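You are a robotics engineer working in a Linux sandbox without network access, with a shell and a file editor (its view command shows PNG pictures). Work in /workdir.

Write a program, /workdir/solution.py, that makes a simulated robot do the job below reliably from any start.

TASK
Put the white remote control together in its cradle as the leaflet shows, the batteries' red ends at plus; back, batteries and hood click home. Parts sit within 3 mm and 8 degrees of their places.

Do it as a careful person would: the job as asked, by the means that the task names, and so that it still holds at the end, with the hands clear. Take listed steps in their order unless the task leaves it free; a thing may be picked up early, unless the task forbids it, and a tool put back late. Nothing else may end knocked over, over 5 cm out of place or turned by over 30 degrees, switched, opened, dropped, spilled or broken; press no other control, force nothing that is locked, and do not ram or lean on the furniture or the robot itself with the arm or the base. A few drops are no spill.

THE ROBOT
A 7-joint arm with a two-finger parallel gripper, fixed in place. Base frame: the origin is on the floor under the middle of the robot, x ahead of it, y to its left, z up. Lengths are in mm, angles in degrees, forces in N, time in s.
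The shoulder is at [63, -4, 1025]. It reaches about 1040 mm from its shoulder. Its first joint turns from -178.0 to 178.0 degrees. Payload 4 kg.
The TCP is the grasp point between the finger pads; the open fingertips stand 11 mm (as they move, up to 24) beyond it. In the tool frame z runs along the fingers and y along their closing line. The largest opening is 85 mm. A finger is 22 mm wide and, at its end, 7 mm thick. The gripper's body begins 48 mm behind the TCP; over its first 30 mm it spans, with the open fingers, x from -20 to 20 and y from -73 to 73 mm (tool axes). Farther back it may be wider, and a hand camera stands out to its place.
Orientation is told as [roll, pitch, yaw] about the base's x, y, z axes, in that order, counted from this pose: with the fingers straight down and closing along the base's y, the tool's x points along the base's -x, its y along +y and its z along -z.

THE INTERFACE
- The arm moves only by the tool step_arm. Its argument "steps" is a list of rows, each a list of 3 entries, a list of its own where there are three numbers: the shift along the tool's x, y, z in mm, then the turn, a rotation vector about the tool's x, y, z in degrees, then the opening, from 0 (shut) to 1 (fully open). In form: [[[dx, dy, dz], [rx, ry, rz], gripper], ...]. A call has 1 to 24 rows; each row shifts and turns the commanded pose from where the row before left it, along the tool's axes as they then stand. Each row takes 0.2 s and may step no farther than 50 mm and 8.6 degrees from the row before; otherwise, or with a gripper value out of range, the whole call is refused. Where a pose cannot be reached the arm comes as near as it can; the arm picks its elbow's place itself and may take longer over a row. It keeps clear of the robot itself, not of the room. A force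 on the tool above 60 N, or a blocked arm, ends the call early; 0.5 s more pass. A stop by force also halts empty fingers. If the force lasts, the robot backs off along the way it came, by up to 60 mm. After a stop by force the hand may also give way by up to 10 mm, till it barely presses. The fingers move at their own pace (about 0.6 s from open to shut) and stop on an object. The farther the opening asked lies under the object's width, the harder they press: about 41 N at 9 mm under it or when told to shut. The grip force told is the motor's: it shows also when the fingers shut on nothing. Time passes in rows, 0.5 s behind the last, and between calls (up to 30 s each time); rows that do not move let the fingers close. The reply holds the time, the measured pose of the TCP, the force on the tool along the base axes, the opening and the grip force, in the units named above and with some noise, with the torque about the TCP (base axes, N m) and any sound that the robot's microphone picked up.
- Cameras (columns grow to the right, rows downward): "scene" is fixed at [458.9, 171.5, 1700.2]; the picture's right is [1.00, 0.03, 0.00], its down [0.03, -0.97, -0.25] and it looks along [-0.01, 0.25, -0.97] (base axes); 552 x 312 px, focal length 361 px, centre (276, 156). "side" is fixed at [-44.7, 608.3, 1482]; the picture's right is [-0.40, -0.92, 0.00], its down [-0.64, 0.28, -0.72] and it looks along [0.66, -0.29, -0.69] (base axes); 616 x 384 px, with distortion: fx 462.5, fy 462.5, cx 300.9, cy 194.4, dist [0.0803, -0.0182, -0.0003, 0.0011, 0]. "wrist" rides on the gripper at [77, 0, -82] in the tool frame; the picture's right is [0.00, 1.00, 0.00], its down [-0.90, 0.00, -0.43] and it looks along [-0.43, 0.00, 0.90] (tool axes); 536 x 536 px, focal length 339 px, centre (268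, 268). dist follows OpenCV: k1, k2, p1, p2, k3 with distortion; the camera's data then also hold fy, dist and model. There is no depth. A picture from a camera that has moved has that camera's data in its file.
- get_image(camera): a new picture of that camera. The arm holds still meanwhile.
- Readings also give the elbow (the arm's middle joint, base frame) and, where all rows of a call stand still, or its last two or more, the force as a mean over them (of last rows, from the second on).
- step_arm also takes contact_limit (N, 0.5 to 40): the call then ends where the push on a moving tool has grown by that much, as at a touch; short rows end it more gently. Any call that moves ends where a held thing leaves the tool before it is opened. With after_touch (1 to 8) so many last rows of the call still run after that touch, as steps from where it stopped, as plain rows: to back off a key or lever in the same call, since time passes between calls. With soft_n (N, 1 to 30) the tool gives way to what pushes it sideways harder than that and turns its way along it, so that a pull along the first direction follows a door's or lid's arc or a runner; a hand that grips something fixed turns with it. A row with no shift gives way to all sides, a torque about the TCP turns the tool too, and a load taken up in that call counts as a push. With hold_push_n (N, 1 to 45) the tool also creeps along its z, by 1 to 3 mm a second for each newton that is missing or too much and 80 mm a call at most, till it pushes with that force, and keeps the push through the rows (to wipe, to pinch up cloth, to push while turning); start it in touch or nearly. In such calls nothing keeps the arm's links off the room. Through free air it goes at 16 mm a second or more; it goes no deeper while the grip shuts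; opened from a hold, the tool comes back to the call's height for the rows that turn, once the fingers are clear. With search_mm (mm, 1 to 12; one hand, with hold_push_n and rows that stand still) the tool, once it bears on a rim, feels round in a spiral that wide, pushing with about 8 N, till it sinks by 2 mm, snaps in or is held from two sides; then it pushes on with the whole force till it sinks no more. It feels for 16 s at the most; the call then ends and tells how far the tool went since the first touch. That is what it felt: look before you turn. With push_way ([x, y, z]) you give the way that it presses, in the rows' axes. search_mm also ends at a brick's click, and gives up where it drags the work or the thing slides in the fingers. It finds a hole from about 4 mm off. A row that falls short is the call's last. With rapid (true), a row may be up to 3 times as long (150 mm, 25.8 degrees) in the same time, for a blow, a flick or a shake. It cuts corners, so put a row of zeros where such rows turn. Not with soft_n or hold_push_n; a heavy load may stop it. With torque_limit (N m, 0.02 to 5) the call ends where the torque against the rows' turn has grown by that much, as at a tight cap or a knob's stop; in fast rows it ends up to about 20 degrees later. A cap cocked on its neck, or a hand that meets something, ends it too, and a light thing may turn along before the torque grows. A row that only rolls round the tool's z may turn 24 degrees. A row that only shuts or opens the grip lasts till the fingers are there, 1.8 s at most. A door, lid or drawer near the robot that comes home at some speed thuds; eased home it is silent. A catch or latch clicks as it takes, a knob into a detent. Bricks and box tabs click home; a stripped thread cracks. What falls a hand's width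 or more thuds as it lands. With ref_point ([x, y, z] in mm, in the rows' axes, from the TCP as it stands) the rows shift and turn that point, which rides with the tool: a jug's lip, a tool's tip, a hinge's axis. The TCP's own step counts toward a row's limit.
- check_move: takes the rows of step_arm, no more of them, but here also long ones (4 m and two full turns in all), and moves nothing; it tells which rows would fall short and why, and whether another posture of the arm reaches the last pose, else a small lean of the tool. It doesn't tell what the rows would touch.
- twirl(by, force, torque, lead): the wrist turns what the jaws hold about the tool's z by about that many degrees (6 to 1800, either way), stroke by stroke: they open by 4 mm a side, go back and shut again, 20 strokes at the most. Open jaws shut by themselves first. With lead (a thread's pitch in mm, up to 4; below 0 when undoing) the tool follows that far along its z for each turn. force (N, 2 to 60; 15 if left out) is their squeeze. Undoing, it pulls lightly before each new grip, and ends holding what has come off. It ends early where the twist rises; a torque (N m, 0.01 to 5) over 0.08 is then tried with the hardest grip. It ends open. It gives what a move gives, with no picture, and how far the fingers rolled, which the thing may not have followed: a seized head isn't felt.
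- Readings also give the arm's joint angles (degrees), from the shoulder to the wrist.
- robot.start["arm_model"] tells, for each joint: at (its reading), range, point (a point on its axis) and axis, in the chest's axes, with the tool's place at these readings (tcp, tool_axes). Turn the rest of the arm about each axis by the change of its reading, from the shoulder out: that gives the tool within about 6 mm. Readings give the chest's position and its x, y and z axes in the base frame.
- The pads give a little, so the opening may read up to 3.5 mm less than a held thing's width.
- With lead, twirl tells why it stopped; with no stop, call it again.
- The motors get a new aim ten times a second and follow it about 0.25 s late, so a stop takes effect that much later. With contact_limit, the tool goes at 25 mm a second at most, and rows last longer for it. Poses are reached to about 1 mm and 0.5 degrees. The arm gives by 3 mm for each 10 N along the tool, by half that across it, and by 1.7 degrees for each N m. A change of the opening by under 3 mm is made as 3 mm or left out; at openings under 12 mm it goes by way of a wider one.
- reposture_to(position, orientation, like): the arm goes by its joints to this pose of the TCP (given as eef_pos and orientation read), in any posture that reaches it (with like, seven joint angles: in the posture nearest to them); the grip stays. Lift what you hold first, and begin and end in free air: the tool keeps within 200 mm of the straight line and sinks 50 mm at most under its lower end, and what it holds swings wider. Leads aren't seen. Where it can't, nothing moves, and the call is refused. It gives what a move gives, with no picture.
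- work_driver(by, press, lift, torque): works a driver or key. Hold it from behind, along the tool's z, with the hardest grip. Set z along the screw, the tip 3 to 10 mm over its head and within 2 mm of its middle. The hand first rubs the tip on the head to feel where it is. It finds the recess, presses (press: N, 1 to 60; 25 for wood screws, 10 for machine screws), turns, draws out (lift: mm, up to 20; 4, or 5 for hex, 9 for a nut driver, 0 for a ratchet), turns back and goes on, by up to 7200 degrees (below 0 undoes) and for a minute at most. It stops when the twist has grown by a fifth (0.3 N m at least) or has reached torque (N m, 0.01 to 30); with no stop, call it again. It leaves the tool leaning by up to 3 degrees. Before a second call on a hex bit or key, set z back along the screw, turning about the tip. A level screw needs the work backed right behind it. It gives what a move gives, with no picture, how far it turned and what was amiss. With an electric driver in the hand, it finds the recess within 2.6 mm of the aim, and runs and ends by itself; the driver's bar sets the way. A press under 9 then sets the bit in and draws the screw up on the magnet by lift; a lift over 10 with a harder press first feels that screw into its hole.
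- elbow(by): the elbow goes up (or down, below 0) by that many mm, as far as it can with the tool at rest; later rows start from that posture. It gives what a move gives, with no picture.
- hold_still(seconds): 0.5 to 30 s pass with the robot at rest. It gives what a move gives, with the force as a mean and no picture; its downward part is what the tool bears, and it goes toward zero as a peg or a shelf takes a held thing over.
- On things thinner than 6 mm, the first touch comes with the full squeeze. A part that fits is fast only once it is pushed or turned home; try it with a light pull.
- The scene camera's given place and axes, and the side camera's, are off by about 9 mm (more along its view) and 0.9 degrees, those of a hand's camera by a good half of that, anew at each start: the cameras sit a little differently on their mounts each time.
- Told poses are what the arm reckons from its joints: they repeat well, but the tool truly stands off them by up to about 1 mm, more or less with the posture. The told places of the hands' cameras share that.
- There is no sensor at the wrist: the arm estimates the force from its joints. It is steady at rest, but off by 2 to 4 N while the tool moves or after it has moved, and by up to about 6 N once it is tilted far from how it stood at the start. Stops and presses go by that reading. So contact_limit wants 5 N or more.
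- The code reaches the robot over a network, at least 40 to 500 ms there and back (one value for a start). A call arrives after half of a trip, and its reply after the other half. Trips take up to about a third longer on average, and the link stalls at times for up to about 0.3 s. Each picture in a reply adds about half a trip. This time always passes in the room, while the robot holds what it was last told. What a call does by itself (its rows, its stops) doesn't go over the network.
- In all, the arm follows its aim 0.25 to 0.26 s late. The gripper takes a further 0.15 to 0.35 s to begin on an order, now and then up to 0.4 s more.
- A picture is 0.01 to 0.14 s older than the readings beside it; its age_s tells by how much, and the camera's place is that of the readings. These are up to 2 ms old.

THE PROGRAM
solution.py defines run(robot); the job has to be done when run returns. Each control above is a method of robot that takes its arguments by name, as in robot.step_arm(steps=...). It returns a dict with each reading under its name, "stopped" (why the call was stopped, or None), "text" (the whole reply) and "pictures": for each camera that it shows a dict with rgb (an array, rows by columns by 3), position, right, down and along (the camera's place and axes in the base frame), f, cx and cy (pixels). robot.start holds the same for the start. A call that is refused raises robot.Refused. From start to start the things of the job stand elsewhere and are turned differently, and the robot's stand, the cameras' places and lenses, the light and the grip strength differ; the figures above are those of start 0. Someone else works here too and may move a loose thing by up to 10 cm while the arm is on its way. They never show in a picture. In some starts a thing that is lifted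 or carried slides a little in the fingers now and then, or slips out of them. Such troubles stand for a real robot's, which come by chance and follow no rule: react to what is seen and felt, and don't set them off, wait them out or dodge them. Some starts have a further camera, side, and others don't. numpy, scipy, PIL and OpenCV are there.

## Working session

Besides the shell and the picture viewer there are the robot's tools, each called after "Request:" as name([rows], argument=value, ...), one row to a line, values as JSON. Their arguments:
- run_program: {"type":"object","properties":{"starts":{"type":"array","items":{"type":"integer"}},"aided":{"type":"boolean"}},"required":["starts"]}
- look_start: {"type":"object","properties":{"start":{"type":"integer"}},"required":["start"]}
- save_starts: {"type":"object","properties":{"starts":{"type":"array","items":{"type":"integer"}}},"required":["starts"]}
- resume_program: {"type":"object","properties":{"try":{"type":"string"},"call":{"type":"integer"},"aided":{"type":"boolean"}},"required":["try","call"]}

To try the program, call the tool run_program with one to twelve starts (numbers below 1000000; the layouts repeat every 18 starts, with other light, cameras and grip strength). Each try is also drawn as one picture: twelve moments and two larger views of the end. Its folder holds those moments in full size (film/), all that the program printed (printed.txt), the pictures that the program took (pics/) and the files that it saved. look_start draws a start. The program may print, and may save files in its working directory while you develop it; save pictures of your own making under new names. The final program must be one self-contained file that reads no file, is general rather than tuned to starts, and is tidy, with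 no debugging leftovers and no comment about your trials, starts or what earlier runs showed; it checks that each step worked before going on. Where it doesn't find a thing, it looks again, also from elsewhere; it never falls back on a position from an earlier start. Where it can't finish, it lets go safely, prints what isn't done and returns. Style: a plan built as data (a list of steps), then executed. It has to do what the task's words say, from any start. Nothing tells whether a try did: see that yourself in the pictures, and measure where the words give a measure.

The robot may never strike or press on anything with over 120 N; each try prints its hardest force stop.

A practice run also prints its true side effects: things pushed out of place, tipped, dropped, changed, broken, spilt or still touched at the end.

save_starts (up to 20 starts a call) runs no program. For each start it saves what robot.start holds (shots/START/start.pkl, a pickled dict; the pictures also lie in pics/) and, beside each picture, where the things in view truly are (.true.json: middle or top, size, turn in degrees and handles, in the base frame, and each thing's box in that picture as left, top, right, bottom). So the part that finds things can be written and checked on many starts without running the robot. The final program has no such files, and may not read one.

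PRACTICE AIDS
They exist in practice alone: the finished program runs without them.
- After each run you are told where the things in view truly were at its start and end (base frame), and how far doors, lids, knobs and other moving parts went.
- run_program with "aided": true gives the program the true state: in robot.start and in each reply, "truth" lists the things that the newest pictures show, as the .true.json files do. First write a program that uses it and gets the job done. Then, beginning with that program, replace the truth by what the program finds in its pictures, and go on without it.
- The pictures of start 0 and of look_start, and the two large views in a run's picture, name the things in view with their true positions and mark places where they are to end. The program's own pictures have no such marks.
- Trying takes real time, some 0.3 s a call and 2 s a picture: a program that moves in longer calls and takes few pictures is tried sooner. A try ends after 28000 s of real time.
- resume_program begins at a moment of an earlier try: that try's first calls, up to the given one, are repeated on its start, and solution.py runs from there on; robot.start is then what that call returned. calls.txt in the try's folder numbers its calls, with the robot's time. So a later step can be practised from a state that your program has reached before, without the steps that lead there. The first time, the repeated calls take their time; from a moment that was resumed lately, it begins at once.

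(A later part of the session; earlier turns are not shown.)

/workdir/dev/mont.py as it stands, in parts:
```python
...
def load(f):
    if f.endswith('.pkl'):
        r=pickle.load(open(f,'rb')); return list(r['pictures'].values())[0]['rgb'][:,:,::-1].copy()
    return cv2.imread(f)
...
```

```bash
cd /workdir && cat dev/base2.py dev/e6.py dev/e7.py | head -260; cat runs/012_start4/printed.txt | head -120
```

```text
import numpy as np, pickle, time
from scipy.spatial.transform import Rotation as Rot
np.set_printoptions(suppress=True,linewidth=200)
R0=np.diag([-1.,1,-1])
def Rz(a): return Rot.from_euler('z',a,degrees=True).as_matrix()
def Ry(a): return Rot.from_euler('y',a,degrees=True).as_matrix()
def Rx(a): return Rot.from_euler('x',a,degrees=True).as_matrix()
def tool(yaw,pitch=0): return Rz(yaw)@Ry(pitch)@R0
def E(g): return np.interp(g,[0,10,20,32.4,39,48.5,60.5,72,85.2],[23.7,23.8,23.6,22.8,22.2,20.9,18.6,15.5,10.8])
class Dev:
    def __init__(s,robot,O,yaw=-45):
        s.r=robot; s.last=robot.start; s.g=robot.start['finger_gap']; s.O=np.array(O,float); s.B=Rz(yaw); s.cp,s.cR=s.pose()
    def pose(s):
        r=s.last; return s.B.T@(np.array(r['eef_pos'])-s.O), s.B.T@Rot.from_euler('xyz',r['orientation'],degrees=True).as_matrix()@R0
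    def say(s,tag):
        p,R=s.pose(); e=Rot.from_matrix(R@R0.T).as_euler('xyz',degrees=True); l=s.last
        print(f"[{tag}] t={l['time']} p={np.round(p,2)} tip={p[2]-E(l['finger_gap']):.2f} e={np.round(e,1)} F={np.round(s.B.T@l['force'],1)} gap={l['finger_gap']} gf={l['grip_force']}",*[x[:150] for x in l['text'].splitlines() if not x.startswith(('time','eef','orient','force:','torque:','finger_gap','grip_force','joint','elbow','chest','mean force'))])
    def path(s,ws,tag=None,step=40,tail=0,**kw):
        rows=[]
        for p,R in ws:
            p=np.array(p,float); rv=Rot.from_matrix(s.cR.T@R).as_rotvec(); n=max(1,int(np.ceil(np.linalg.norm(p-s.cp)/step)),int(np.ceil(np.degrees(np.linalg.norm(rv))/8)))
            dR=Rot.from_rotvec(rv/n).as_matrix(); Rc=s.cR
            for i in range(n): rows.append([(Rc.T@(p-s.cp)/n).tolist(),np.degrees(rv/n).tolist(),min(1,s.g/85)]); Rc=Rc@dR
            s.cp,s.cR=p,R
        rows+=[[[0,0,0],[0,0,0],min(1,s.g/85)]]*tail
        for i in range(0,len(rows),24):
            s.last=s.r.step_arm(steps=rows[i:i+24],**kw)
            if s.last['stopped']: break
        p,R=s.pose()
        if s.last['stopped'] or 'hold_push_n' in kw: s.cp=np.r_[s.cp[:2],p[2]]
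        elif abs(s.last['force'][2])<4: s.cp=s.cp+.3*(p-s.cp); s.cR=s.cR@Rot.from_rotvec(.15*Rot.from_matrix(s.cR.T@R).as_rotvec()).as_matrix()
        if tag: s.say(tag)
    def go(s,p,R=None,tag=None,**kw): s.path([(p,s.cR if R is None else R)],tag,**kw)
    def land(s,p,R,tol=.25,tag='land',ang=.3):
        p=np.array(p,float); s.path([(p+[0,0,3],R),(p,R)])
        for k in range(12):
            q,Q=s.pose(); a=np.degrees(Rot.from_matrix(Q.T@R).magnitude())
            if np.abs(q-p).max()<tol+.01*k and a<ang+.01*k: break
            s.path([(p+[0,0,2],R@Rot.from_rotvec(np.clip(Rot.from_matrix(Q.T@R).as_rotvec()*3,-.015,.015)).as_matrix() if a>ang else R),(p,R)])
        s.say(f'{tag}{k}')
    def grip(s,mm):
        s.g=mm; s.last=s.r.step_arm(steps=[[[0,0,0],[0,0,0],min(1,mm/85)]]); s.say('grip')
    def pic(s,name,cam='wrist'):
        r=dict(s.r.get_image(camera=cam)); r['last']={k:v for k,v in s.last.items() if k!='pictures'}; r['O']=s.O; r['B']=s.B
        pickle.dump(r,open(f'{name}.pkl','wb'))
        return r
    def truth(s,r,key):
        for t in r.get('truth',[]):
            if key in t['name']: print('   TRUTH',t['name'],np.round(s.B.T@(np.array(t['centre'])-[*s.O[:2],774]),1),'yaw',t['yaw']+45,'tilt',t['tilt'],np.array(t['foot_top_z'])-774)
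def run(robot):
    d=Dev(robot,O=[413.66,385.36,774.5])
    d.go([-100,-60,120],tool(0))
    R=tool(0)
    for nm,xy,top in (('mat',[-125.45,-104.79],14.3),('circuit',[-185.69,5.19],13.4)):
        w=38.8
        for k,(depth,pre,under) in enumerate([(7,6,2),(5,6,2),(4,6,2),(3,6,2),(2.2,6,2),(1.5,6,2),(3,12,4),(2.2,6,4)]):
            print('==',nm,depth,pre,under)
            d.g=w+pre; d.go([*xy,55],R); d.land([*xy,top-depth+E(w)],R,tol=.35); d.grip(w-under); d.path([],'wait',tail=3)
            ok=d.last['grip_force']>5
            d.go(d.cp+[0,0,6],tag='lift'); r=d.pic(f'{nm}{k}'); d.truth(r,nm)
            d.go(d.cp-[0,0,6]); d.grip(w+8); d.go([*xy,55],R)
            if not ok:
                r=d.pic('x'); t=[t for t in r['truth'] if nm in t['name']][0]; xy=(d.B.T@(np.array(t['centre'])-d.O))[:2]+[-.6,.4]
def run(robot):
    d=Dev(robot,O=[413.66,385.36,774.5]); d.g=39
    off=np.array([-.6,.46,0])
    d.say('start')
    for k in range(13):
        d.go(d.cp-[0,0,2],tag='push')
        if d.last['force'][2]>46: break
    d.truth(d.pic('back_pushed'),'back'); d.go(d.cp+[0,0,2*k],tag='ease'); d.grip(58); d.go(d.cp+[0,0,40])
    def pick(nm,xy,yaw,w,tip,under=4):
        print('=====',nm)
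        R=tool(yaw); d.g=min(85,w+10); d.go([*xy,85],R); d.land([*xy,tip+E(w)],R,tol=.3); d.grip(max(0,w-under)); d.go([*xy,80],tag='lift'); d.truth(d.pic(nm+'_held'),nm.strip('12'))
    def look(nm,xy,yaw):
        d.go(d.cp+[0,0,20]); d.go([*xy,75],tool(yaw)); d.truth(d.pic(nm+'_done'),nm.strip('12'))
    for nm,y,v in (('battery1',-19.5,-6.7),('battery2',30.5,6.7)):
        pick(nm,(204.2,y),0,10.5,7.5,under=6)
        T=np.array([-57.7,v,0])+off
        d.go(T+[0,0,80]); d.land(T+[0,0,36+E(10)],tool(0),tol=.25); d.pic(nm+'_over')
        d.go(T+[0,0,18+E(10)],step=1.2,contact_limit=6,tag='down'); z=d.pose()[0][2]
        d.land(T+[0,0,z+.5],tool(0),tol=.25); d.grip(16); look(nm,T[:2],0)
        d.grip(0); d.go(T+[0,0,38+E(0)]); d.go(T+[0,0,22+E(0)],step=1.2,contact_limit=6,tag='down')
        for k in range(14):
            d.go(d.cp-[0,0,2],tag='push')
            if d.last['force'][2]>40 or 'click' in d.last['text']: break
        d.go(d.cp+[0,0,2*k]); look(nm+'1',T[:2],0)
    pick('hood',(-30.63,-104.49),0,48,8.5,under=9)
    T=np.array([-86+25.6,0,0])+off
    d.go(T+[0,0,80]); d.land(T+[0,0,38+E(48)],tool(0),tol=.25); d.pic('hood_over')
    d.go(T+[0,0,20+E(48)],step=1.2,contact_limit=6,tag='down')
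    for k in range(14):
        d.go(d.cp-[0,0,2],tag='push')
        if d.last['force'][2]>40 or 'click' in d.last['text']: break
    d.go(d.cp+[0,0,2*k]); d.grip(58); look('hood',T[:2],0)
[start] t=107.4 p=[ 9.33  0.34 46.3 ] tip=25.33 e=[0.1 0.  0. ] F=[0.1 0.3 0.3] gap=48.0 gf=39.9 taken
[push] t=108.2 p=[ 9.26  0.55 46.2 ] tip=25.23 e=[0.1 0.1 0. ] F=[ 0.4 -0.1  3.7] gap=48.0 gf=39.1
[push] t=109.0 p=[ 9.26  0.98 46.1 ] tip=25.13 e=[0.1 0.1 0. ] F=[ 0.5 -1.1  7.4] gap=48.0 gf=39.9
[push] t=109.8 p=[ 9.26  1.12 46.  ] tip=25.03 e=[0.1 0.1 0. ] F=[ 0.4 -0.9 10.4] gap=48.0 gf=39.8
[push] t=110.6 p=[ 9.19  1.19 45.9 ] tip=24.93 e=[0.1 0.1 0. ] F=[ 0.4 -2.  13.8] gap=48.0 gf=39.2
[push] t=111.4 p=[ 9.12  1.26 45.9 ] tip=24.93 e=[0.2 0.1 0. ] F=[ 0.6 -3.3 17.5] gap=48.0 gf=39.1
[push] t=112.1 p=[ 9.12  1.26 45.8 ] tip=24.83 e=[ 0.2  0.  -0.1] F=[ 0.8 -4.6 21. ] gap=48.0 gf=39.3
[push] t=112.9 p=[ 8.77  1.05 45.  ] tip=24.03 e=[0.2 0.1 0. ] F=[ 0.7 -5.5 23.3] gap=48.0 gf=39.9 heard: snap
[push] t=113.7 p=[ 8.77  1.05 45.  ] tip=24.03 e=[0.2 0.  0. ] F=[ 1.1 -6.1 26.9] gap=48.0 gf=39.1
[push] t=114.5 p=[ 8.77  1.05 45.  ] tip=24.03 e=[0.2 0.  0. ] F=[ 1.1 -6.9 29.8] gap=48.0 gf=39.2
[push] t=115.3 p=[ 8.77  1.05 45.  ] tip=24.03 e=[0.2 0.  0. ] F=[ 1.3 -8.3 33.7] gap=48.0 gf=39.5
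[push] t=116.1 p=[ 8.77  1.05 44.9 ] tip=23.93 e=[0.3 0.  0. ] F=[ 1.3 -9.4 37.2] gap=48.0 gf=39.6
[push] t=116.8 p=[ 8.7   0.98 44.8 ] tip=23.83 e=[ 0.4 -0.1  0. ] F=[  1.4 -11.2  40.8] gap=48.0 gf=39.9
[push] t=117.6 p=[ 8.63  1.05 44.6 ] tip=23.63 e=[ 0.4 -0.1  0.1] F=[  0.2 -12.2  42.3] gap=48.0 gf=40.0
   TRUTH back shell [-0.2  0.7 24. ] yaw 0.0 tilt 0 [17. 31.]
[ease] t=118.5 p=[ 8.91  0.48 44.7 ] tip=23.73 e=[ 0.3 -0.1  0. ] F=[-0.   0.4  1.8] gap=48.0 gf=39.4
[grip] t=119.7 p=[ 8.84  0.41 43.8 ] tip=24.74 e=[-0.2 -0.2 -0. ] F=[-0.1  0.1 -0.6] gap=58.1 gf=0.1
===== battery1
[land1] t=124.2 p=[204.42 -19.67  31.  ] tip=7.40 e=[-0.1  0.1  0. ] F=[-0.1  0.6  1. ] gap=19.9 gf=0.0
[grip] t=125.4 p=[204.42 -19.67  31.  ] tip=7.20 e=[-0.1  0.1  0. ] F=[-0.1  0.6  1. ] gap=10.1 gf=26.0
[lift] t=126.4 p=[204.57 -19.81  79.7 ] tip=55.90 e=[ 0.   0.1 -0.1] F=[-0.9  0.9 -0.6] gap=10.1 gf=25.5
   TRUTH yellow battery [204.8 -20.5  60. ] yaw 0.0 tilt 1 [55. 65.]
   TRUTH yellow battery [204.8  30.4  11. ] yaw 0.0 tilt 0 [ 6. 16.]
   TRUTH white battery hood [ -29.9 -105.4   10. ] yaw 0.0 tilt 0 [ 6. 14.]
   TRUTH battery [539.3 140.  -29. ] yaw 180.0 tilt 0 [-34. -24.]
   TRUTH battery [540.  164.7 -29. ] yaw -10.0 tilt 0 [-34. -24.]
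[land0] t=129.5 p=[-58.12  -6.31  59.8 ] tip=36.00 e=[-0.1  0.1  0. ] F=[ 0.2  0.5 -0.3] gap=10.1 gf=25.9
[down] t=133.0 p=[-57.84  -6.31  48.5 ] tip=24.70 e=[-0.1  0.1  0. ] F=[-0.4  0.5  0.6] gap=10.1 gf=25.5 stopped in row 14: the force on the tool changed by as much as was asked; the commanded pose now lies on the row's line, as far along as the tool got
[land3] t=136.9 p=[-58.55  -6.31  49.1 ] tip=25.30 e=[-0.1  0.1 -0.1] F=[ 1.1 -0.1  0.6] gap=10.1 gf=25.7
[grip] t=138.1 p=[-58.9   -6.38  48.3 ] tip=24.62 e=[-0.1  0.1  0. ] F=[ 0.1 -0.2 -0.2] gap=16.1 gf=0.3
   TRUTH yellow battery [-58.2  -6.4  29. ] yaw 0.0 tilt 1 [24. 34.]
   TRUTH yellow battery [204.8  30.4  11. ] yaw 0.0 tilt 0 [ 6. 16.]
   TRUTH white battery hood [ -29.9 -105.4   10. ] yaw 0.0 tilt 0 [ 6. 14.]
[grip] t=141.0 p=[-58.19  -6.66  75.  ] tip=51.30 e=[-0.1  0.1 -0.1] F=[-0.1  0.3 -0.1] gap=0.0 gf=30.2
[down] t=144.4 p=[-57.91  -5.67  55.5 ] tip=31.80 e=[-0.1  0.1 -0.1] F=[0.1 0.5 0.7] gap=0.0 gf=30.4 stopped in row 11: the force on the tool changed by as much as was asked; the commanded pose now lies on the row's line, as far along as the tool got
[push] t=145.2 p=[-57.91  -5.67  55.3 ] tip=31.60 e=[ 0.   0.1 -0.1] F=[ 0.2 -0.4  3.3] gap=0.0 gf=29.8
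[push] t=146.0 p=[-57.91  -5.67  55.2 ] tip=31.50 e=[0.2 0.1 0. ] F=[0.3 0.  6.7] gap=0.0 gf=29.5
[push] t=146.8 p=[-58.05  -5.39  54.2 ] tip=30.50 e=[ 0.2  0.1 -0.1] F=[0.4 0.5 6.4] gap=0.0 gf=29.8
[push] t=147.6 p=[-58.12  -5.74  52.4 ] tip=28.70 e=[ 0.2  0.  -0.1] F=[ 0.2 -0.4  7.8] gap=0.0 gf=30.0 heard: snap
[push] t=148.3 p=[-58.19  -5.81  52.3 ] tip=28.60 e=[ 0.2  0.  -0.1] F=[ 1.7 -1.3 11.7] gap=0.0 gf=30.3
[push] t=149.1 p=[-58.12  -5.74  52.3 ] tip=28.60 e=[ 0.2  0.  -0.1] F=[ 0.8 -2.7 15.2] gap=0.0 gf=30.0
[push] t=149.9 p=[-58.19  -5.67  52.3 ] tip=28.60 e=[ 0.3  0.  -0.1] F=[ 1.1 -3.7 18.6] gap=0.0 gf=29.8
[push] t=150.7 p=[-58.19  -5.53  52.2 ] tip=28.50 e=[ 0.3 -0.1 -0.1] F=[ 1.3 -4.5 22.5] gap=0.0 gf=29.7
[push] t=151.5 p=[-58.27  -5.32  52.3 ] tip=28.60 e=[ 0.3 -0.1 -0.1] F=[ 2.7 -5.1 24.2] gap=0.0 gf=30.5
[push] t=152.3 p=[-58.41  -4.19  51.7 ] tip=28.00 e=[ 0.5 -0.1 -0.1] F=[ 2.4 -4.5 27. ] gap=0.0 gf=30.4
[push] t=153.1 p=[-58.41  -4.19  51.7 ] tip=28.00 e=[ 0.5 -0.1 -0.1] F=[ 2.6 -5.6 30.4] gap=0.0 gf=30.6
[push] t=153.8 p=[-58.41  -4.04  51.6 ] tip=27.90 e=[ 0.5 -0.1 -0.1] F=[ 3.  -6.6 34. ] gap=0.0 gf=30.5
[push] t=154.6 p=[-58.48  -3.83  51.6 ] tip=27.90 e=[ 0.6 -0.1  0. ] F=[ 3.2 -7.6 37.2] gap=0.0 gf=30.5
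[push] t=155.4 p=[-58.48  -3.55  51.5 ] tip=27.80 e=[ 0.6 -0.1  0. ] F=[ 3.4 -8.8 40.6] gap=0.0 gf=30.5
   TRUTH yellow battery [-57.5  -7.1  24. ] yaw 0.0 tilt 19 [17. 31.]
   TRUTH yellow battery [204.8  30.4  11. ] yaw 0.0 tilt 0 [ 6. 16.]
   TRUTH white battery hood [ -30.6 -104.7   10. ] yaw 0.0 tilt 0 [ 6. 14.]
===== battery2
[land2] t=163.0 p=[204.21  30.6   31.6 ] tip=8.06 e=[0.  0.  0.1] F=[ 0.   0.  -0.1] gap=20.9 gf=0.0
[grip] t=164.2 p=[204.21  30.6   31.2 ] tip=7.40 e=[0.  0.  0.1] F=[ 0.1 -0.3  0. ] gap=10.1 gf=25.2
[lift] t=165.2 p=[203.36  30.18  79.9 ] tip=56.10 e=[0.  0.  0.1] F=[-0.   0.4 -1.2] gap=10.1 gf=26.1
   TRUTH yellow battery [-57.5  -7.1  24. ] yaw 0.0 tilt 19 [17. 31.]
   TRUTH yellow battery [204.1  29.7  60. ] yaw 0.0 tilt 0 [55. 65.]
   TRUTH white battery hood [ -30.6 -104.7   10. ] yaw 0.0 tilt 0 [ 6. 14.]
   TRUTH battery [539.3 140.  -29. ] yaw 180.0 tilt 0 [-34. -24.]
   TRUTH battery [540.  164.7 -29. ] yaw -10.0 tilt 0 [-34. -24.]
   TRUTH used battery box [634.8 115.2 -12. ] yaw -90.0 tilt 0 [-34.  11.]
[land6] t=174.2 p=[-58.41   7.13  59.7 ] tip=35.90 e=[0.  0.  0.1] F=[-0.1 -0.8  0.5] gap=10.1 gf=26.2
[down] t=177.7 p=[-59.11   8.4   48.5 ] tip=24.70 e=[0.1 0.  0.1] F=[-1.1  2.8  0.9] gap=10.1 gf=26.3 stopped in row 14: the force on the tool changed by as much as was asked; the commanded pose now lies on the row's line, as far along as the tool got
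[land11] t=190.6 p=[-57.98   7.98  50.1 ] tip=26.30 e=[ 0.  -0.1 -0.2] F=[-1.6  1.8  5.7] gap=10.1 gf=26.0
[grip] t=192.2 p=[-57.91   8.19  50.9 ] tip=27.22 e=[ 0.1 -0.1 -0.2] F=[-1.   0.7  1.5] gap=16.1 gf=0.0
   TRUTH yellow battery [-57.5  -7.1  24. ] yaw 0.0 tilt 23 [17. 31.]
   TRUTH yellow battery [-57.5   7.1  30. ] yaw 0.0 tilt 3 [24. 35.]
   TRUTH white battery hood [ -29.9 -105.4   10. ] yaw 0.0 tilt 0 [ 6. 14.]
[grip] t=195.0 p=[-57.77   6.77  74.2 ] tip=50.50 e=[ 0.1 -0.1 -0.2] F=[-0.4 -0.2 -0.4] gap=0.0 gf=30.6
[down] t=198.4 p=[-58.34   7.2   55.6 ] tip=31.90 e=[ 0.1 -0.1 -0.2] F=[ 0.6 -0.8  0.6] gap=0.0 gf=30.5 stopped in row 9: the force on the tool changed by as much as was asked; the commanded pose now lies on the row's line, as far along as the tool got
[push] t=199.1 p=[-58.48   6.77  55.4 ] tip=31.70 e=[ 0.1 -0.1 -0.2] F=[ 0.4 -1.6  3.5] gap=0.0 gf=30.5
[push] t=199.9 p=[-58.48   7.06  55.2 ] tip=31.50 e=[ 0.2 -0.1 -0.2] F=[ 0.7 -2.1  7.2] gap=0.0 gf=30.1
[push] t=200.7 p=[-58.41   7.13  53.5 ] tip=29.80 e=[ 0.3 -0.1 -0.2] F=[ 0.1 -0.7  5.6] gap=0.0 gf=29.7 heard: snap
[push] t=201.5 p=[-58.55   6.99  52.2 ] tip=28.50 e=[ 0.3 -0.1 -0.2] F=[ 0.2 -1.3  8.2] gap=0.0 gf=30.0
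[push] t=202.4 p=[-58.55   7.13  52.1 ] tip=28.40 e=[ 0.2 -0.1 -0.2] F=[ 0.6 -2.3 11.6] gap=0.0 gf=30.3
[push] t=203.2 p=[-58.55   7.13  52.  ] tip=28.30 e=[ 0.2 -0.1 -0.1] F=[ 0.9 -3.6 15. ] gap=0.0 gf=30.2
[push] t=203.9 p=[-58.55   7.13  52.  ] tip=28.30 e=[ 0.2 -0.1 -0.1] F=[ 1.  -4.2 16.9] gap=0.0 gf=30.5
[push] t=204.7 p=[-58.55   7.27  52.  ] tip=28.30 e=[ 0.3 -0.2 -0.1] F=[ 1.4 -5.4 20.6] gap=0.0 gf=30.0
[push] t=205.5 p=[-58.62   7.34  51.9 ] tip=28.20 e=[ 0.3 -0.1 -0.1] F=[ 1.6 -6.4 23.9] gap=0.0 gf=30.3
[push] t=206.3 p=[-58.55   7.55  51.9 ] tip=28.20 e=[ 0.3 -0.2 -0.1] F=[ 1.9 -7.4 27.2] gap=0.0 gf=29.9
[push] t=207.1 p=[-58.62   7.62  51.9 ] tip=28.20 e=[ 0.3 -0.2 -0.1] F=[ 2.3 -8.7 30.7] gap=0.0 gf=30.5
[push] t=207.8 p=[-58.62   7.62  51.9 ] tip=28.20 e=[ 0.4 -0.2 -0. ] F=[  2.6 -10.   34.2] gap=0.0 gf=29.7
[push] t=208.6 p=[-58.62   7.91  52.  ] tip=28.30 e=[ 0.4 -0.2 -0. ] F=[  2.8 -11.   37.6] gap=0.0 gf=30.1
[push] t=209.4 p=[-58.69   7.98  52.  ] tip=28.30 e=[ 0.4 -0.2 -0. ] F=[  3.1 -12.   41. ] gap=0.0 gf=29.9
   TRUTH yellow battery [-57.5  -7.1  24. ] yaw 0.0 tilt 23 [17. 31.]
   TRUTH yellow battery [-57.5   7.1  24. ] yaw 0.0 tilt 25 [17. 31.]
   TRUTH white battery hood [ -30.6 -104.7   10. ] yaw 0.0 tilt 0 [ 6. 14.]
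===== hood
[land3] t=217.2 p=[ -30.41 -104.45   29.7 ] tip=10.68 e=[ 0.2  0.2 -0.1] F=[-0.8  0.1 -0.3] gap=58.3 gf=0.0
[grip] t=219.1 p=[ -30.55 -104.45   29.4 ] tip=8.43 e=[-0.3  0.1 -0.1] F=[-0.9  0.6 -0.7] gap=48.0 gf=39.6
[lift] t=220.2 p=[ -30.69 -104.88   80.5 ] tip=59.53 e=[-0.1  0.1  0. ] F=[-0.1  0.1 -0.6] gap=48.0 gf=39.4
   TRUTH white battery hood [ -29.9 -105.4   61. ] yaw 0.0 tilt 0 [57. 66.]
[land2] t=224.4 p=[-61.09   0.2   59.  ] tip=38.03 e=[-0.1  0.1  0. ] F=[0.3 0.6 0.8] gap=48.0 gf=39.1
[down] t=228.0 p=[-60.81   0.06  47.9 ] tip=26.93 e=[-0.2  0.1  0. ] F=[ 0.4 -0.6  1.8] gap=48.0 gf=39.2 stopped in row 14: the force on the tool changed by as much as was asked; the commanded pose now lies on the row's line, as far along as the tool got
[push] t=228.8 p=[-60.95   0.2   47.8 ] tip=26.83 e=[-0.2  0.1  0. ] F=[ 0.4 -1.1  4.5] gap=48.0 gf=39.4
[push] t=229.6 p=[-61.02   0.41  47.7 ] tip=26.73 e=[-0.1  0.   0. ] F=[ 0.8 -2.3  8.2] gap=48.0 gf=39.5
[push] t=230.3 p=[-61.09   0.48  47.6 ] tip=26.63 e=[-0.1  0.   0. ] F=[ 1.1 -3.4 11.7] gap=48.0 gf=39.8
[push] t=231.1 p=[-61.24   0.76  47.5 ] tip=26.53 e=[-0.1  0.   0. ] F=[ 1.3 -4.5 15.1] gap=48.0 gf=39.9
[push] t=231.9 p=[-61.31   0.98  47.4 ] tip=26.43 e=[ 0.1  0.  -0.1] F=[ 1.4 -4.2 18.3] gap=48.0 gf=39.6
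[push] t=232.7 p=[-61.52   0.91  46.4 ] tip=25.43 e=[-0.1  0.   0. ] F=[ 1.6 -5.2 20.6] gap=48.0 gf=39.5 heard: snap
[push] t=233.5 p=[-61.52   0.91  46.4 ] tip=25.43 e=[-0.1  0.   0. ] F=[ 1.9 -5.7 23.1] gap=48.0 gf=39.9
[push] t=234.3 p=[-61.59   0.98  46.3 ] tip=25.33 e=[-0.1 -0.1  0. ] F=[ 2.3 -6.9 26.7] gap=48.0 gf=39.4
[push] t=235.1 p=[-61.59   0.98  46.3 ] tip=25.33 e=[-0.1 -0.1  0. ] F=[ 2.5 -8.  30.2] gap=48.0 gf=39.0
[push] t=235.8 p=[-61.59   0.98  46.3 ] tip=25.33 e=[-0.1 -0.1  0. ] F=[ 2.8 -9.1 33.6] gap=48.0 gf=39.8
[push] t=236.6 p=[-61.66   1.05  46.2 ] tip=25.23 e=[-0.  -0.1  0. ] F=[  3.1 -10.2  37.2] gap=48.0 gf=39.5
[push] t=237.4 p=[-61.66   0.91  46.  ] tip=25.03 e=[ 0.3 -0.2  0. ] F=[  3.7 -12.   41.1] gap=48.0 gf=39.8
[grip] t=239.4 p=[-61.09  -0.37  45.2 ] tip=26.14 e=[0.1 0.  0. ] F=[0.2 0.4 0.1] gap=58.1 gf=0.0
   TRUTH white battery hood [-60.3  -0.   27. ] yaw 0.0 tilt 0 [23. 32.]
```

```bash
cd /workdir && ls runs/013_start0 runs/012_start4 runs/011_start4 shots/4 && cat dev/mont.py dev/vis.py && python3 - <<'E'
import json,glob
for f in glob.glob('shots/4/**/*scene*.true.json',recursive=True):
    d=json.load(open(f))
    for t in (d if isinstance(d,list) else d.get('things',d)): print(t)
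E
```

```text
runs/011_start4:
back_done.pkl
back_held.pkl
back_low.pkl
back_over.pkl
back_pushed.pkl
calls.txt
circuit_done.pkl
circuit_held.pkl
circuit_over.pkl
film
film.png
mat_done.pkl
mat_held.pkl
mat_over.pkl
pics
printed.txt
rocker_done.pkl
rocker_held.pkl
solution.py
window_done.pkl
window_held.pkl
window_over.pkl

runs/012_start4:
back_pushed.pkl
battery11_done.pkl
battery1_done.pkl
battery1_held.pkl
battery1_over.pkl
battery21_done.pkl
battery2_done.pkl
battery2_held.pkl
battery2_over.pkl
calls.txt
film
film.png
hood_done.pkl
hood_held.pkl
hood_over.pkl
pics
printed.txt
solution.py

runs/013_start0:
back-90.pkl
back0.pkl
bat-90.pkl
bat0.pkl
c0.pkl
c1.pkl
c2.pkl
c3.pkl
c4.pkl
c5.pkl
calls.txt
film
film.png
hood-90.pkl
hood0.pkl
mat-90.pkl
mat0.pkl
pcb-90.pkl
pcb0.pkl
pics
printed.txt
rock-90.pkl
rock0.pkl
solution.py
survey.pkl
win-90.pkl
win0.pkl

shots/4:
pics
start.pkl
import sys,pickle,numpy as np,cv2
def load(f):
    if f.endswith('.pkl'):
        r=pickle.load(open(f,'rb')); return list(r['pictures'].values())[0]['rgb'][:,:,::-1].copy()
    return cv2.imread(f)
def mont(out,files,cols=3,scale=1.0,crop=None):
    ims=[]
    for f in files:
        im=load(f)
        if crop: im=im[crop[1]:crop[3],crop[0]:crop[2]]
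        im=cv2.resize(im,None,fx=scale,fy=scale,interpolation=cv2.INTER_CUBIC)
        cv2.putText(im,f.split('/')[-1],(4,14),0,.5,(0,255,255),1); ims.append(im)
    h=max(i.shape[0] for i in ims);w=max(i.shape[1] for i in ims)
    M=np.zeros((h*((len(ims)+cols-1)//cols),w*min(cols,len(ims)),3),np.uint8)
    for k,i in enumerate(ims): M[k//cols*h:k//cols*h+i.shape[0],k%cols*w:k%cols*w+i.shape[1]]=i
    cv2.imwrite(out,M)
if __name__=='__main__':
    a=sys.argv; crop=None if a[4]=='-' else [int(x) for x in a[4].split(',')]
    mont(a[1],a[5:],int(a[2]),float(a[3]),crop)
import pickle,numpy as np,cv2,glob,os
from scipy.spatial.transform import Rotation as Rot
from scipy.ndimage import map_coordinates
from scipy.optimize import least_squares
class V:
    def __init__(s,f):
        r=pickle.load(open(f,'rb')); p=r['pictures']['wrist']; s.name=os.path.basename(f)[:-4]; s.r=r
        s.rgb=p['rgb']; s.f=p['f']; s.c=np.array([p['cx'],p['cy']])-0.5
        B,O=r['B'],r['O']; s.t=B.T@(p['position']-O); R=B.T@np.stack([p['right'],p['down'],p['along']],1)
        u,_,vt=np.linalg.svd(R); s.R=u@vt
        s.gray=cv2.GaussianBlur(s.rgb.astype(np.float32).mean(2),(0,0),0.7)
    def cam(s,m): return s.t+s.R@m[:3], s.R@Rot.from_rotvec(np.radians(m[3:6])).as_matrix()
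    def proj(s,P,m):
        t,R=s.cam(m); q=(np.asarray(P,float)-t)@R; f=s.f*(1+(m[6] if len(m)>6 else 0)/100); return q[...,:2]/q[...,2:]*f+s.c
    def back(s,px,z,m):
        t,R=s.cam(m); px=np.asarray(px,float); d=np.concatenate([(px-s.c)/s.f,np.ones(px.shape[:-1]+(1,))],-1)@R.T; return t+d*((z-t[2])/d[...,2:])
    def rect(s,m,z,u0,u1,v0,v1,k=8,grid=5):
        U,Vv=np.meshgrid(u0+(np.arange((u1-u0)*k)+.5)/k,v1-(np.arange((v1-v0)*k)+.5)/k)
        px=s.proj(np.stack([U,Vv,U*0+z],-1),m).astype(np.float32)
        im=cv2.remap(s.rgb[:,:,::-1].copy(),px[...,0],px[...,1],cv2.INTER_CUBIC)
        if grid:
            o=im.copy()
            for u in range(int(np.ceil(u0/grid))*grid,u1+1,grid):
                cv2.line(o,(int((u-u0)*k),0),(int((u-u0)*k),o.shape[0]),(255,255,0),1)
            for v in range(int(np.ceil(v0/grid))*grid,v1+1,grid):
                cv2.line(o,(0,int((v1-v)*k)),(o.shape[1],int((v1-v)*k)),(255,255,0),1)
            im=cv2.addWeighted(im,.75,o,.25,0)
            for u in range(int(np.ceil(u0/10))*10,u1+1,10): cv2.putText(im,str(u),(int((u-u0)*k)+1,12),0,.4,(0,255,255),1)
            for v in range(int(np.ceil(v0/10))*10,v1+1,10): cv2.putText(im,str(v),(0,int((v1-v)*k)-2),0,.4,(0,255,255),1)
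            cv2.putText(im,f'{s.name} z={z}',(30,im.shape[0]-6),0,.5,(0,255,0),1)
        return im
def grid(ims,cols,out):
    h=max(i.shape[0] for i in ims);w=max(i.shape[1] for i in ims)
    M=np.zeros((h*((len(ims)+cols-1)//cols),w*min(cols,len(ims)),3),np.uint8)
    for k,i in enumerate(ims): M[k//cols*h:k//cols*h+i.shape[0],k%cols*w:k%cols*w+i.shape[1]]=i
    cv2.imwrite(out,M)
def find_edges(v,m,P,N,rng,chan=None,minstr=3):
    """value falls along N"""
    a=v.proj(P,m); b=v.proj(P+N*.1,m); T=np.cross([0,0,1.],N); t=v.proj(P+T*.1,m)-a; t/=np.linalg.norm(t,axis=1,keepdims=True)+1e-12
    n=np.stack([t[:,1],-t[:,0]],1); n*=np.sign(((b-a)*n).sum(1))[:,None]
    s=np.arange(-rng-.5,rng+.51,.5); pts=a[:,None]+n[:,None]*s[None,:,None]
    img=v.gray if chan is None else cv2.GaussianBlur(v.rgb.astype(np.float32)@np.array(chan,np.float32),(0,0),.7)
    val=map_coordinates(img,[pts[...,1],pts[...,0]],order=3,mode='nearest')
    g=val[:,:-2]-val[:,2:]; k=np.clip(g.argmax(1),1,g.shape[1]-2); i=np.arange(len(k))
    g0,g1,g2=g[i,k-1],g[i,k],g[i,k+1]; off=np.clip(.5*(g0-g2)/np.minimum(g0-2*g1+g2,-1e-6),-1,1)
    d=s[1:-1][k]+off*.5
    ok=(g1>minstr)&(g1>=g0)&(g1>=g2)&(a>4).all(1)&(a<531).all(1)&~((a[:,1]>320)&((a[:,0]<150)|(a[:,0]>390)))&(a[:,1]<490)
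    return a+n*d[:,None],n,ok
def circ(c,r,z,n=16):
    a=np.arange(n)*2*np.pi/n+.1; N=np.stack([np.cos(a),np.sin(a),0*a],1); return np.array([c[0],c[1],z])+N*r,N
def seg(a,b,z,nrm,n=12):
    t=(np.arange(n)+.5)/n; P=np.array([*a,z])+np.outer(t,[b[0]-a[0],b[1]-a[1],0]); return P,np.tile([*nrm,0.],(n,1))
def place(P,N,x,y,yaw):
    c,s=np.cos(np.radians(yaw)),np.sin(np.radians(yaw)); R=np.array([[c,-s,0],[s,c,0],[0,0,1]]); return P@R.T+[x,y,0],N@R.T
def facing(v,m,P,N): return ((v.cam(m)[0]-P)*N).sum(1)>0
def bundle(views,feats,par,free,m,pert=None,rngs=(8,4,2.5,2,2),fit_m=True,sig=(.4,.06),verbose=True):
    """feats(par,v,m)->list of (name,P,N,chan)"""
    pert=pert if pert is not None else {}
    for v in views: pert.setdefault(v.name,np.zeros(6))
    M=lambda m,p: np.r_[m[:6]+p,m[6:]]
    for rng in rngs:
        obs=[]
        for v in views:
            mm=M(m,pert[v.name]); fs=feats(par,v,mm); o=[find_edges(v,mm,P,N,rng,ch) for _,P,N,ch in fs]
            obs.append([np.concatenate(x) for x in zip(*o)]+[np.concatenate([[f[0]]*len(f[1]) for f in fs]),mm])
        nf=len(free); nm=len(m) if fit_m else 0
        def unpack(x):
            p=dict(par); p.update(zip(free,x[:nf])); return p,(x[nf:nf+nm] if fit_m else m),x[nf+nm:].reshape(-1,6)
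        def res(x,split=False):
            p,m1,pe=unpack(x); out=[]
            for v,(e,n,ok,_,mm),q in zip(views,obs,pe):
                P=np.concatenate([f[1] for f in feats(p,v,mm)]); out.append((((v.proj(P,M(m1,q))-e)*n).sum(1))[ok])
            if split: return out
            r=np.concatenate(out)/.3; r=np.sign(r)*np.sqrt(np.log1p(r*r))
            return np.r_[r*.5,(pe/np.repeat(sig,3)).ravel(),(x[:nf]-x0[:nf])*.1]
        x0=np.r_[[par[k] for k in free],m if fit_m else [],np.concatenate([pert[v.name] for v in views])]
        from scipy.sparse import lil_matrix
        sz=[o[2].sum() for o in obs]; S=lil_matrix((sum(sz)+6*len(views)+nf,len(x0)),dtype=int); S[:,:nf+nm]=1; a=0
        for i,k in enumerate(sz):
            S[a:a+k,nf+nm+6*i:nf+nm+6*i+6]=1; a+=k; S[sum(sz)+6*i:sum(sz)+6*i+6,nf+nm+6*i:nf+nm+6*i+6]=1
        from scipy.optimize._numdiff import approx_derivative,group_columns
        gc=group_columns(S)
        x=least_squares(res,x0,jac=lambda x:approx_derivative(res,x,'2-point',abs_step=1e-5,sparsity=(S.tocsr(),gc)).toarray(),max_nfev=12).x
        par,m,pe=unpack(x)
        for v,q in zip(views,pe): pert[v.name]=q
    rs=res(x,True)
    if verbose:
        print('m',np.round(m,3)); print({k:round(float(par[k]),2) for k in free})
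        names=np.concatenate([o[3][o[2]] for o in obs]); r=np.concatenate(rs)
        print(' '.join(f'{k}:{(names==k).sum()}/{np.median(r[names==k]):.2f}/{np.median(abs(r[names==k])):.2f}' for k in dict.fromkeys(names)))
    return par,m,pert,rs
{'name': 'round blue rocker', 'centre': [191.0, 460.0, 785.0], 'size': [32.0, 32.0, 7.0], 'yaw': -45.0, 'tilt': 0, 'foot_top_z': [782.0, 788.0], 'box': [343, 176, 355, 188]}
{'name': 'black key mat', 'centre': [251.0, 400.0, 785.0], 'size': [60.0, 39.0, 7.0], 'yaw': -45.0, 'tilt': 0, 'foot_top_z': [782.0, 788.0], 'box': [306, 165, 330, 184]}
{'name': 'green circuit board', 'centre': [286.0, 520.0, 789.0], 'size': [103.0, 39.0, 6.0], 'yaw': -45.0, 'tilt': 0, 'foot_top_z': [786.0, 792.0], 'box': [311, 208, 352, 232]}
{'name': 'red window', 'centre': [516.0, 290.0, 788.0], 'size': [3.0, 26.0, 12.0], 'yaw': -45.0, 'tilt': 0, 'foot_top_z': [782.0, 794.0]}
{'name': 'back shell', 'centre': [431.0, 226.0, 787.0], 'size': [172.0, 48.0, 14.0], 'yaw': -45.0, 'tilt': 0, 'foot_top_z': [780.0, 794.0], 'box': [196, 139, 261, 170]}
{'name': 'yellow battery', 'centre': [544.0, 226.0, 785.0], 'size': [44.0, 10.0, 10.0], 'yaw': -45.0, 'tilt': 0, 'foot_top_z': [780.0, 790.0], 'box': [184, 172, 201, 179]}
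{'name': 'yellow battery', 'centre': [580.0, 262.0, 785.0], 'size': [44.0, 10.0, 10.0], 'yaw': -45.0, 'tilt': 0, 'foot_top_z': [780.0, 790.0], 'box': [179, 190, 195, 197]}
{'name': 'white battery hood', 'centre': [318.0, 332.0, 784.0], 'size': [52.0, 48.0, 8.0], 'yaw': -45.0, 'tilt': 0, 'foot_top_z': [780.0, 788.0], 'box': [273, 156, 295, 177]}
{'name': 'front shell', 'centre': [414.0, 385.0, 791.0], 'size': [172.0, 48.0, 10.0], 'yaw': -45.0, 'tilt': 0, 'foot_top_z': [786.0, 796.0], 'box': [230, 184, 297, 217]}
{'name': 'thick cradle board', 'centre': [382.0, 354.0, 766.0], 'size': [500.0, 260.0, 53.0], 'yaw': -45.0, 'tilt': 0, 'foot_top_z': [740.0, 793.0], 'box': [166, 121, 366, 256]}
```

View /workdir/start0/pics/000_scene.png

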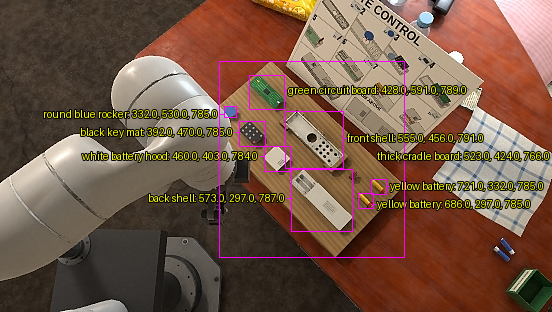

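```bash
cd /workdir && python3 dev/mont.py /tmp/m1.png 3 1 - runs/013_start0/survey.pkl runs/011_start4/rocker_held.pkl runs/011_start4/circuit_over.pkl runs/011_start4/window_over.pkl runs/011_start4/back_over.pkl runs/012_start4/battery2_over.pkl runs/011_start4/circuit_done.pkl runs/011_start4/back_done.pkl runs/012_start4/hood_done.pkl; cat runs/011_start4/printed.txt | cut -c1-200 | head -90
```

```text
===== rocker
[land3] t=9.4 p=[-210.29 -104.74   33.6 ] tip=11.88 e=[  0.   -0.1 -90.2] F=[-0.4  0.6 -0.6] gap=42.5 gf=0.1
[grip] t=10.6 p=[-210.29 -104.17   34.6 ] tip=11.77 e=[  0.    0.2 -89.9] F=[-0.2  0.2  2.4] gap=31.9 gf=18.1
[lift] t=11.4 p=[-210.29 -105.16   70.9 ] tip=48.07 e=[  0.    0.2 -89.9] F=[-0.6  0.4 -0.6] gap=31.9 gf=18.4
   TRUTH round blue rocker [-209.5 -105.4   48. ] yaw 0.0 tilt 0 [45. 51.]
[land5] t=19.2 p=[-5.3   0.55 43.1 ] tip=20.27 e=[  0.    0.2 -89.9] F=[-0.6  1.2 -0.4] gap=31.9 gf=18.4
[down] t=21.5 p=[-5.16  0.83 37.3 ] tip=14.47 e=[  0.    0.2 -89.9] F=[-0.9  0.4  1. ] gap=31.9 gf=18.3 stopped in row 7: the force on the tool changed by as much as was asked; the commanded pose now 
[grip] t=22.7 p=[-5.23  0.76 37.2 ] tip=14.99 e=[  0.    0.2 -89.9] F=[-1.   0.4  0.5] gap=38.9 gf=0.1
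   TRUTH round blue rocker [-4.5  0.7 13. ] yaw 0.0 tilt 0 [10. 16.]
===== mat
[land1] t=29.3 p=[-125.58 -104.74   32.9 ] tip=12.04 e=[0.  0.  0.3] F=[-0.1 -0.6 -1. ] gap=48.7 gf=0.0
[grip] t=30.5 p=[-125.65 -104.67   33.  ] tip=10.81 e=[ 0.   0.  -0.2] F=[-0.5 -0.6 -0.8] gap=39.1 gf=16.3
[lift] t=31.3 p=[-125.65 -104.38   70.6 ] tip=48.41 e=[ 0.1  0.  -0.2] F=[-1.6 -1.3  0.5] gap=39.1 gf=15.6
   TRUTH black key mat [-125.4 -104.7   49. ] yaw 0.0 tilt 0 [46. 52.]
[land4] t=38.6 p=[46.6   0.27 43.7 ] tip=21.49 e=[0.  0.  0.3] F=[-0.6  1.1 -1.1] gap=38.9 gf=19.3
[grip] t=40.2 p=[46.53  0.2  43.8 ] tip=22.43 e=[0.  0.  0.3] F=[-0.6  1.1 -1. ] gap=45.1 gf=0.1
   TRUTH black key mat [47.2 -0.  13. ] yaw 0.0 tilt 0 [10. 16.]
===== circuit
[land2] t=46.8 p=[-185.83    5.29   32.5 ] tip=11.73 e=[ 0.   0.  -0.2] F=[-0.9  0.4  0. ] gap=49.2 gf=0.1
[grip] t=47.9 p=[-185.83    5.29   32.4 ] tip=10.21 e=[ 0.   0.  -0.2] F=[-0.9  0.4  0. ] gap=39.1 gf=19.1
[lift] t=48.7 p=[-185.83    5.01   70.9 ] tip=48.71 e=[ 0.   0.1 -0.2] F=[-1.2 -0.6 -0.4] gap=39.1 gf=19.3
   TRUTH green circuit board [-185.5    4.9   54. ] yaw 0.0 tilt 0 [51. 57.]
[land2] t=53.5 p=[25.1   0.69 46.3 ] tip=24.09 e=[0.  0.  0.3] F=[ 0.1  0.8 -0.5] gap=38.9 gf=18.9
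[down] t=55.7 p=[25.03  1.05 43.3 ] tip=21.09 e=[0.  0.  0.3] F=[-0.1  0.7  0.3] gap=38.9 gf=18.8 stopped in row 6: the force on the tool changed by as much as was asked; the commanded pose now lies o
[land5] t=61.6 p=[25.03  0.48 43.6 ] tip=21.39 e=[ 0.   0.  -0.1] F=[ 0.3  1.  -1.2] gap=38.9 gf=19.4
[grip] t=62.9 p=[24.96  0.41 43.6 ] tip=22.23 e=[ 0.   0.  -0.1] F=[ 0.3  0.8 -1.1] gap=45.1 gf=0.1
   TRUTH green circuit board [26. -0. 20.] yaw 0.0 tilt 0 [16. 23.]
===== window
[land1] t=69.5 p=[139.58   5.43  39.6 ] tip=15.84 e=[ -0.1   0.1 -90. ] F=[-0.9  0.2  0.8] gap=12.0 gf=0.0
[grip] t=70.9 p=[139.51   5.36  39.6 ] tip=15.88 e=[ -0.1   0.1 -90. ] F=[-0.8  0.1  0.8] gap=2.4 gf=34.5
[lift] t=71.7 p=[139.3    5.71  70.1 ] tip=46.38 e=[ -0.1   0.2 -90. ] F=[-0.   0.8 -0.7] gap=2.4 gf=34.4
   TRUTH red window [139.8   4.9  45. ] yaw 0.0 tilt 2 [39. 51.]
[land5] t=78.8 p=[81.39  0.41 53.6 ] tip=29.88 e=[ -0.1   0.2 -90. ] F=[-0.1 -0.3 -0.9] gap=2.4 gf=34.0
[down] t=81.6 p=[81.39 -0.01 46.2 ] tip=22.48 e=[ -0.1   0.2 -90. ] F=[0.1 0.3 0.8] gap=2.4 gf=34.1 stopped in row 10: the force on the tool changed by as much as was asked; the commanded pose now lie
[grip] t=82.9 p=[81.46  0.2  46.5 ] tip=22.78 e=[ -0.1   0.2 -90. ] F=[-0.   0.8  0.5] gap=13.9 gf=0.0
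   TRUTH red window [82.5 -0.  20. ] yaw 0.0 tilt 0 [14. 26.]
===== back
[land2] t=90.5 p=[134.63 -99.5   33.8 ] tip=14.78 e=[ 0.1  0.  -0.1] F=[-0.8  1.3  0. ] gap=58.3 gf=0.0
[grip] t=92.3 p=[134.63 -99.5   33.8 ] tip=12.83 e=[ 0.1  0.  -0.1] F=[-0.7  1.3  0. ] gap=48.0 gf=39.4
[lift] t=93.3 p=[134.42 -99.43  70.  ] tip=49.03 e=[0.1 0.  0. ] F=[ 0.1 -0.6 -0.6] gap=48.0 gf=39.1
   TRUTH back shell [124.2 -99.7  49. ] yaw 0.0 tilt 0 [42. 57.]
[land8] t=104.4 p=[ 9.26  0.41 54.  ] tip=33.03 e=[0.2 0.  0. ] F=[-0.7  0.4  0.3] gap=48.0 gf=39.7
[down] t=107.3 p=[ 9.19  0.48 46.2 ] tip=25.23 e=[0.1 0.  0. ] F=[0.3 0.3 0.6] gap=48.0 gf=39.1 stopped in row 11: the force on the tool changed by as much as was asked; the commanded pose now lies on
   TRUTH back shell [-0.2  0.7 26. ] yaw 0.0 tilt 0 [18. 33.]
[push] t=108.2 p=[ 9.12  0.83 46.1 ] tip=25.13 e=[0.1 0.1 0. ] F=[0.3 0.  3.5] gap=48.0 gf=39.9
[push] t=109.0 p=[ 9.19  1.19 46.1 ] tip=25.13 e=[0.1 0.1 0. ] F=[ 0.4 -1.3  7.4] gap=48.0 gf=40.1
[push] t=109.8 p=[ 9.19  1.19 46.1 ] tip=25.13 e=[0.1 0.1 0. ] F=[ 0.3 -1.  10.3] gap=48.0 gf=39.5
[push] t=110.6 p=[ 9.12  1.26 46.  ] tip=25.03 e=[0.1 0.1 0. ] F=[ 0.5 -2.1 13.8] gap=48.0 gf=39.6
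[push] t=111.3 p=[ 9.05  1.33 46.  ] tip=25.03 e=[0.2 0.1 0. ] F=[ 0.6 -3.3 17.4] gap=48.0 gf=39.6
[push] t=112.1 p=[ 9.05  1.33 45.9 ] tip=24.93 e=[ 0.2  0.  -0.1] F=[ 0.6 -4.6 20.9] gap=48.0 gf=39.4
   TRUTH back shell [-0.2  0.7 25. ] yaw 0.0 tilt 0 [18. 33.]
[ease] t=113.0 p=[ 9.05  1.19 46.2 ] tip=25.23 e=[0.1 0.  0. ] F=[0.2 0.4 5.3] gap=48.0 gf=38.9
[grip] t=114.6 p=[ 9.05  1.05 46.2 ] tip=27.14 e=[0.1 0.  0. ] F=[-0.1  0.2 -0.1] gap=58.1 gf=0.0
   TRUTH back shell [-0.2  0.7 26. ] yaw 0.0 tilt 0 [18. 33.]
```

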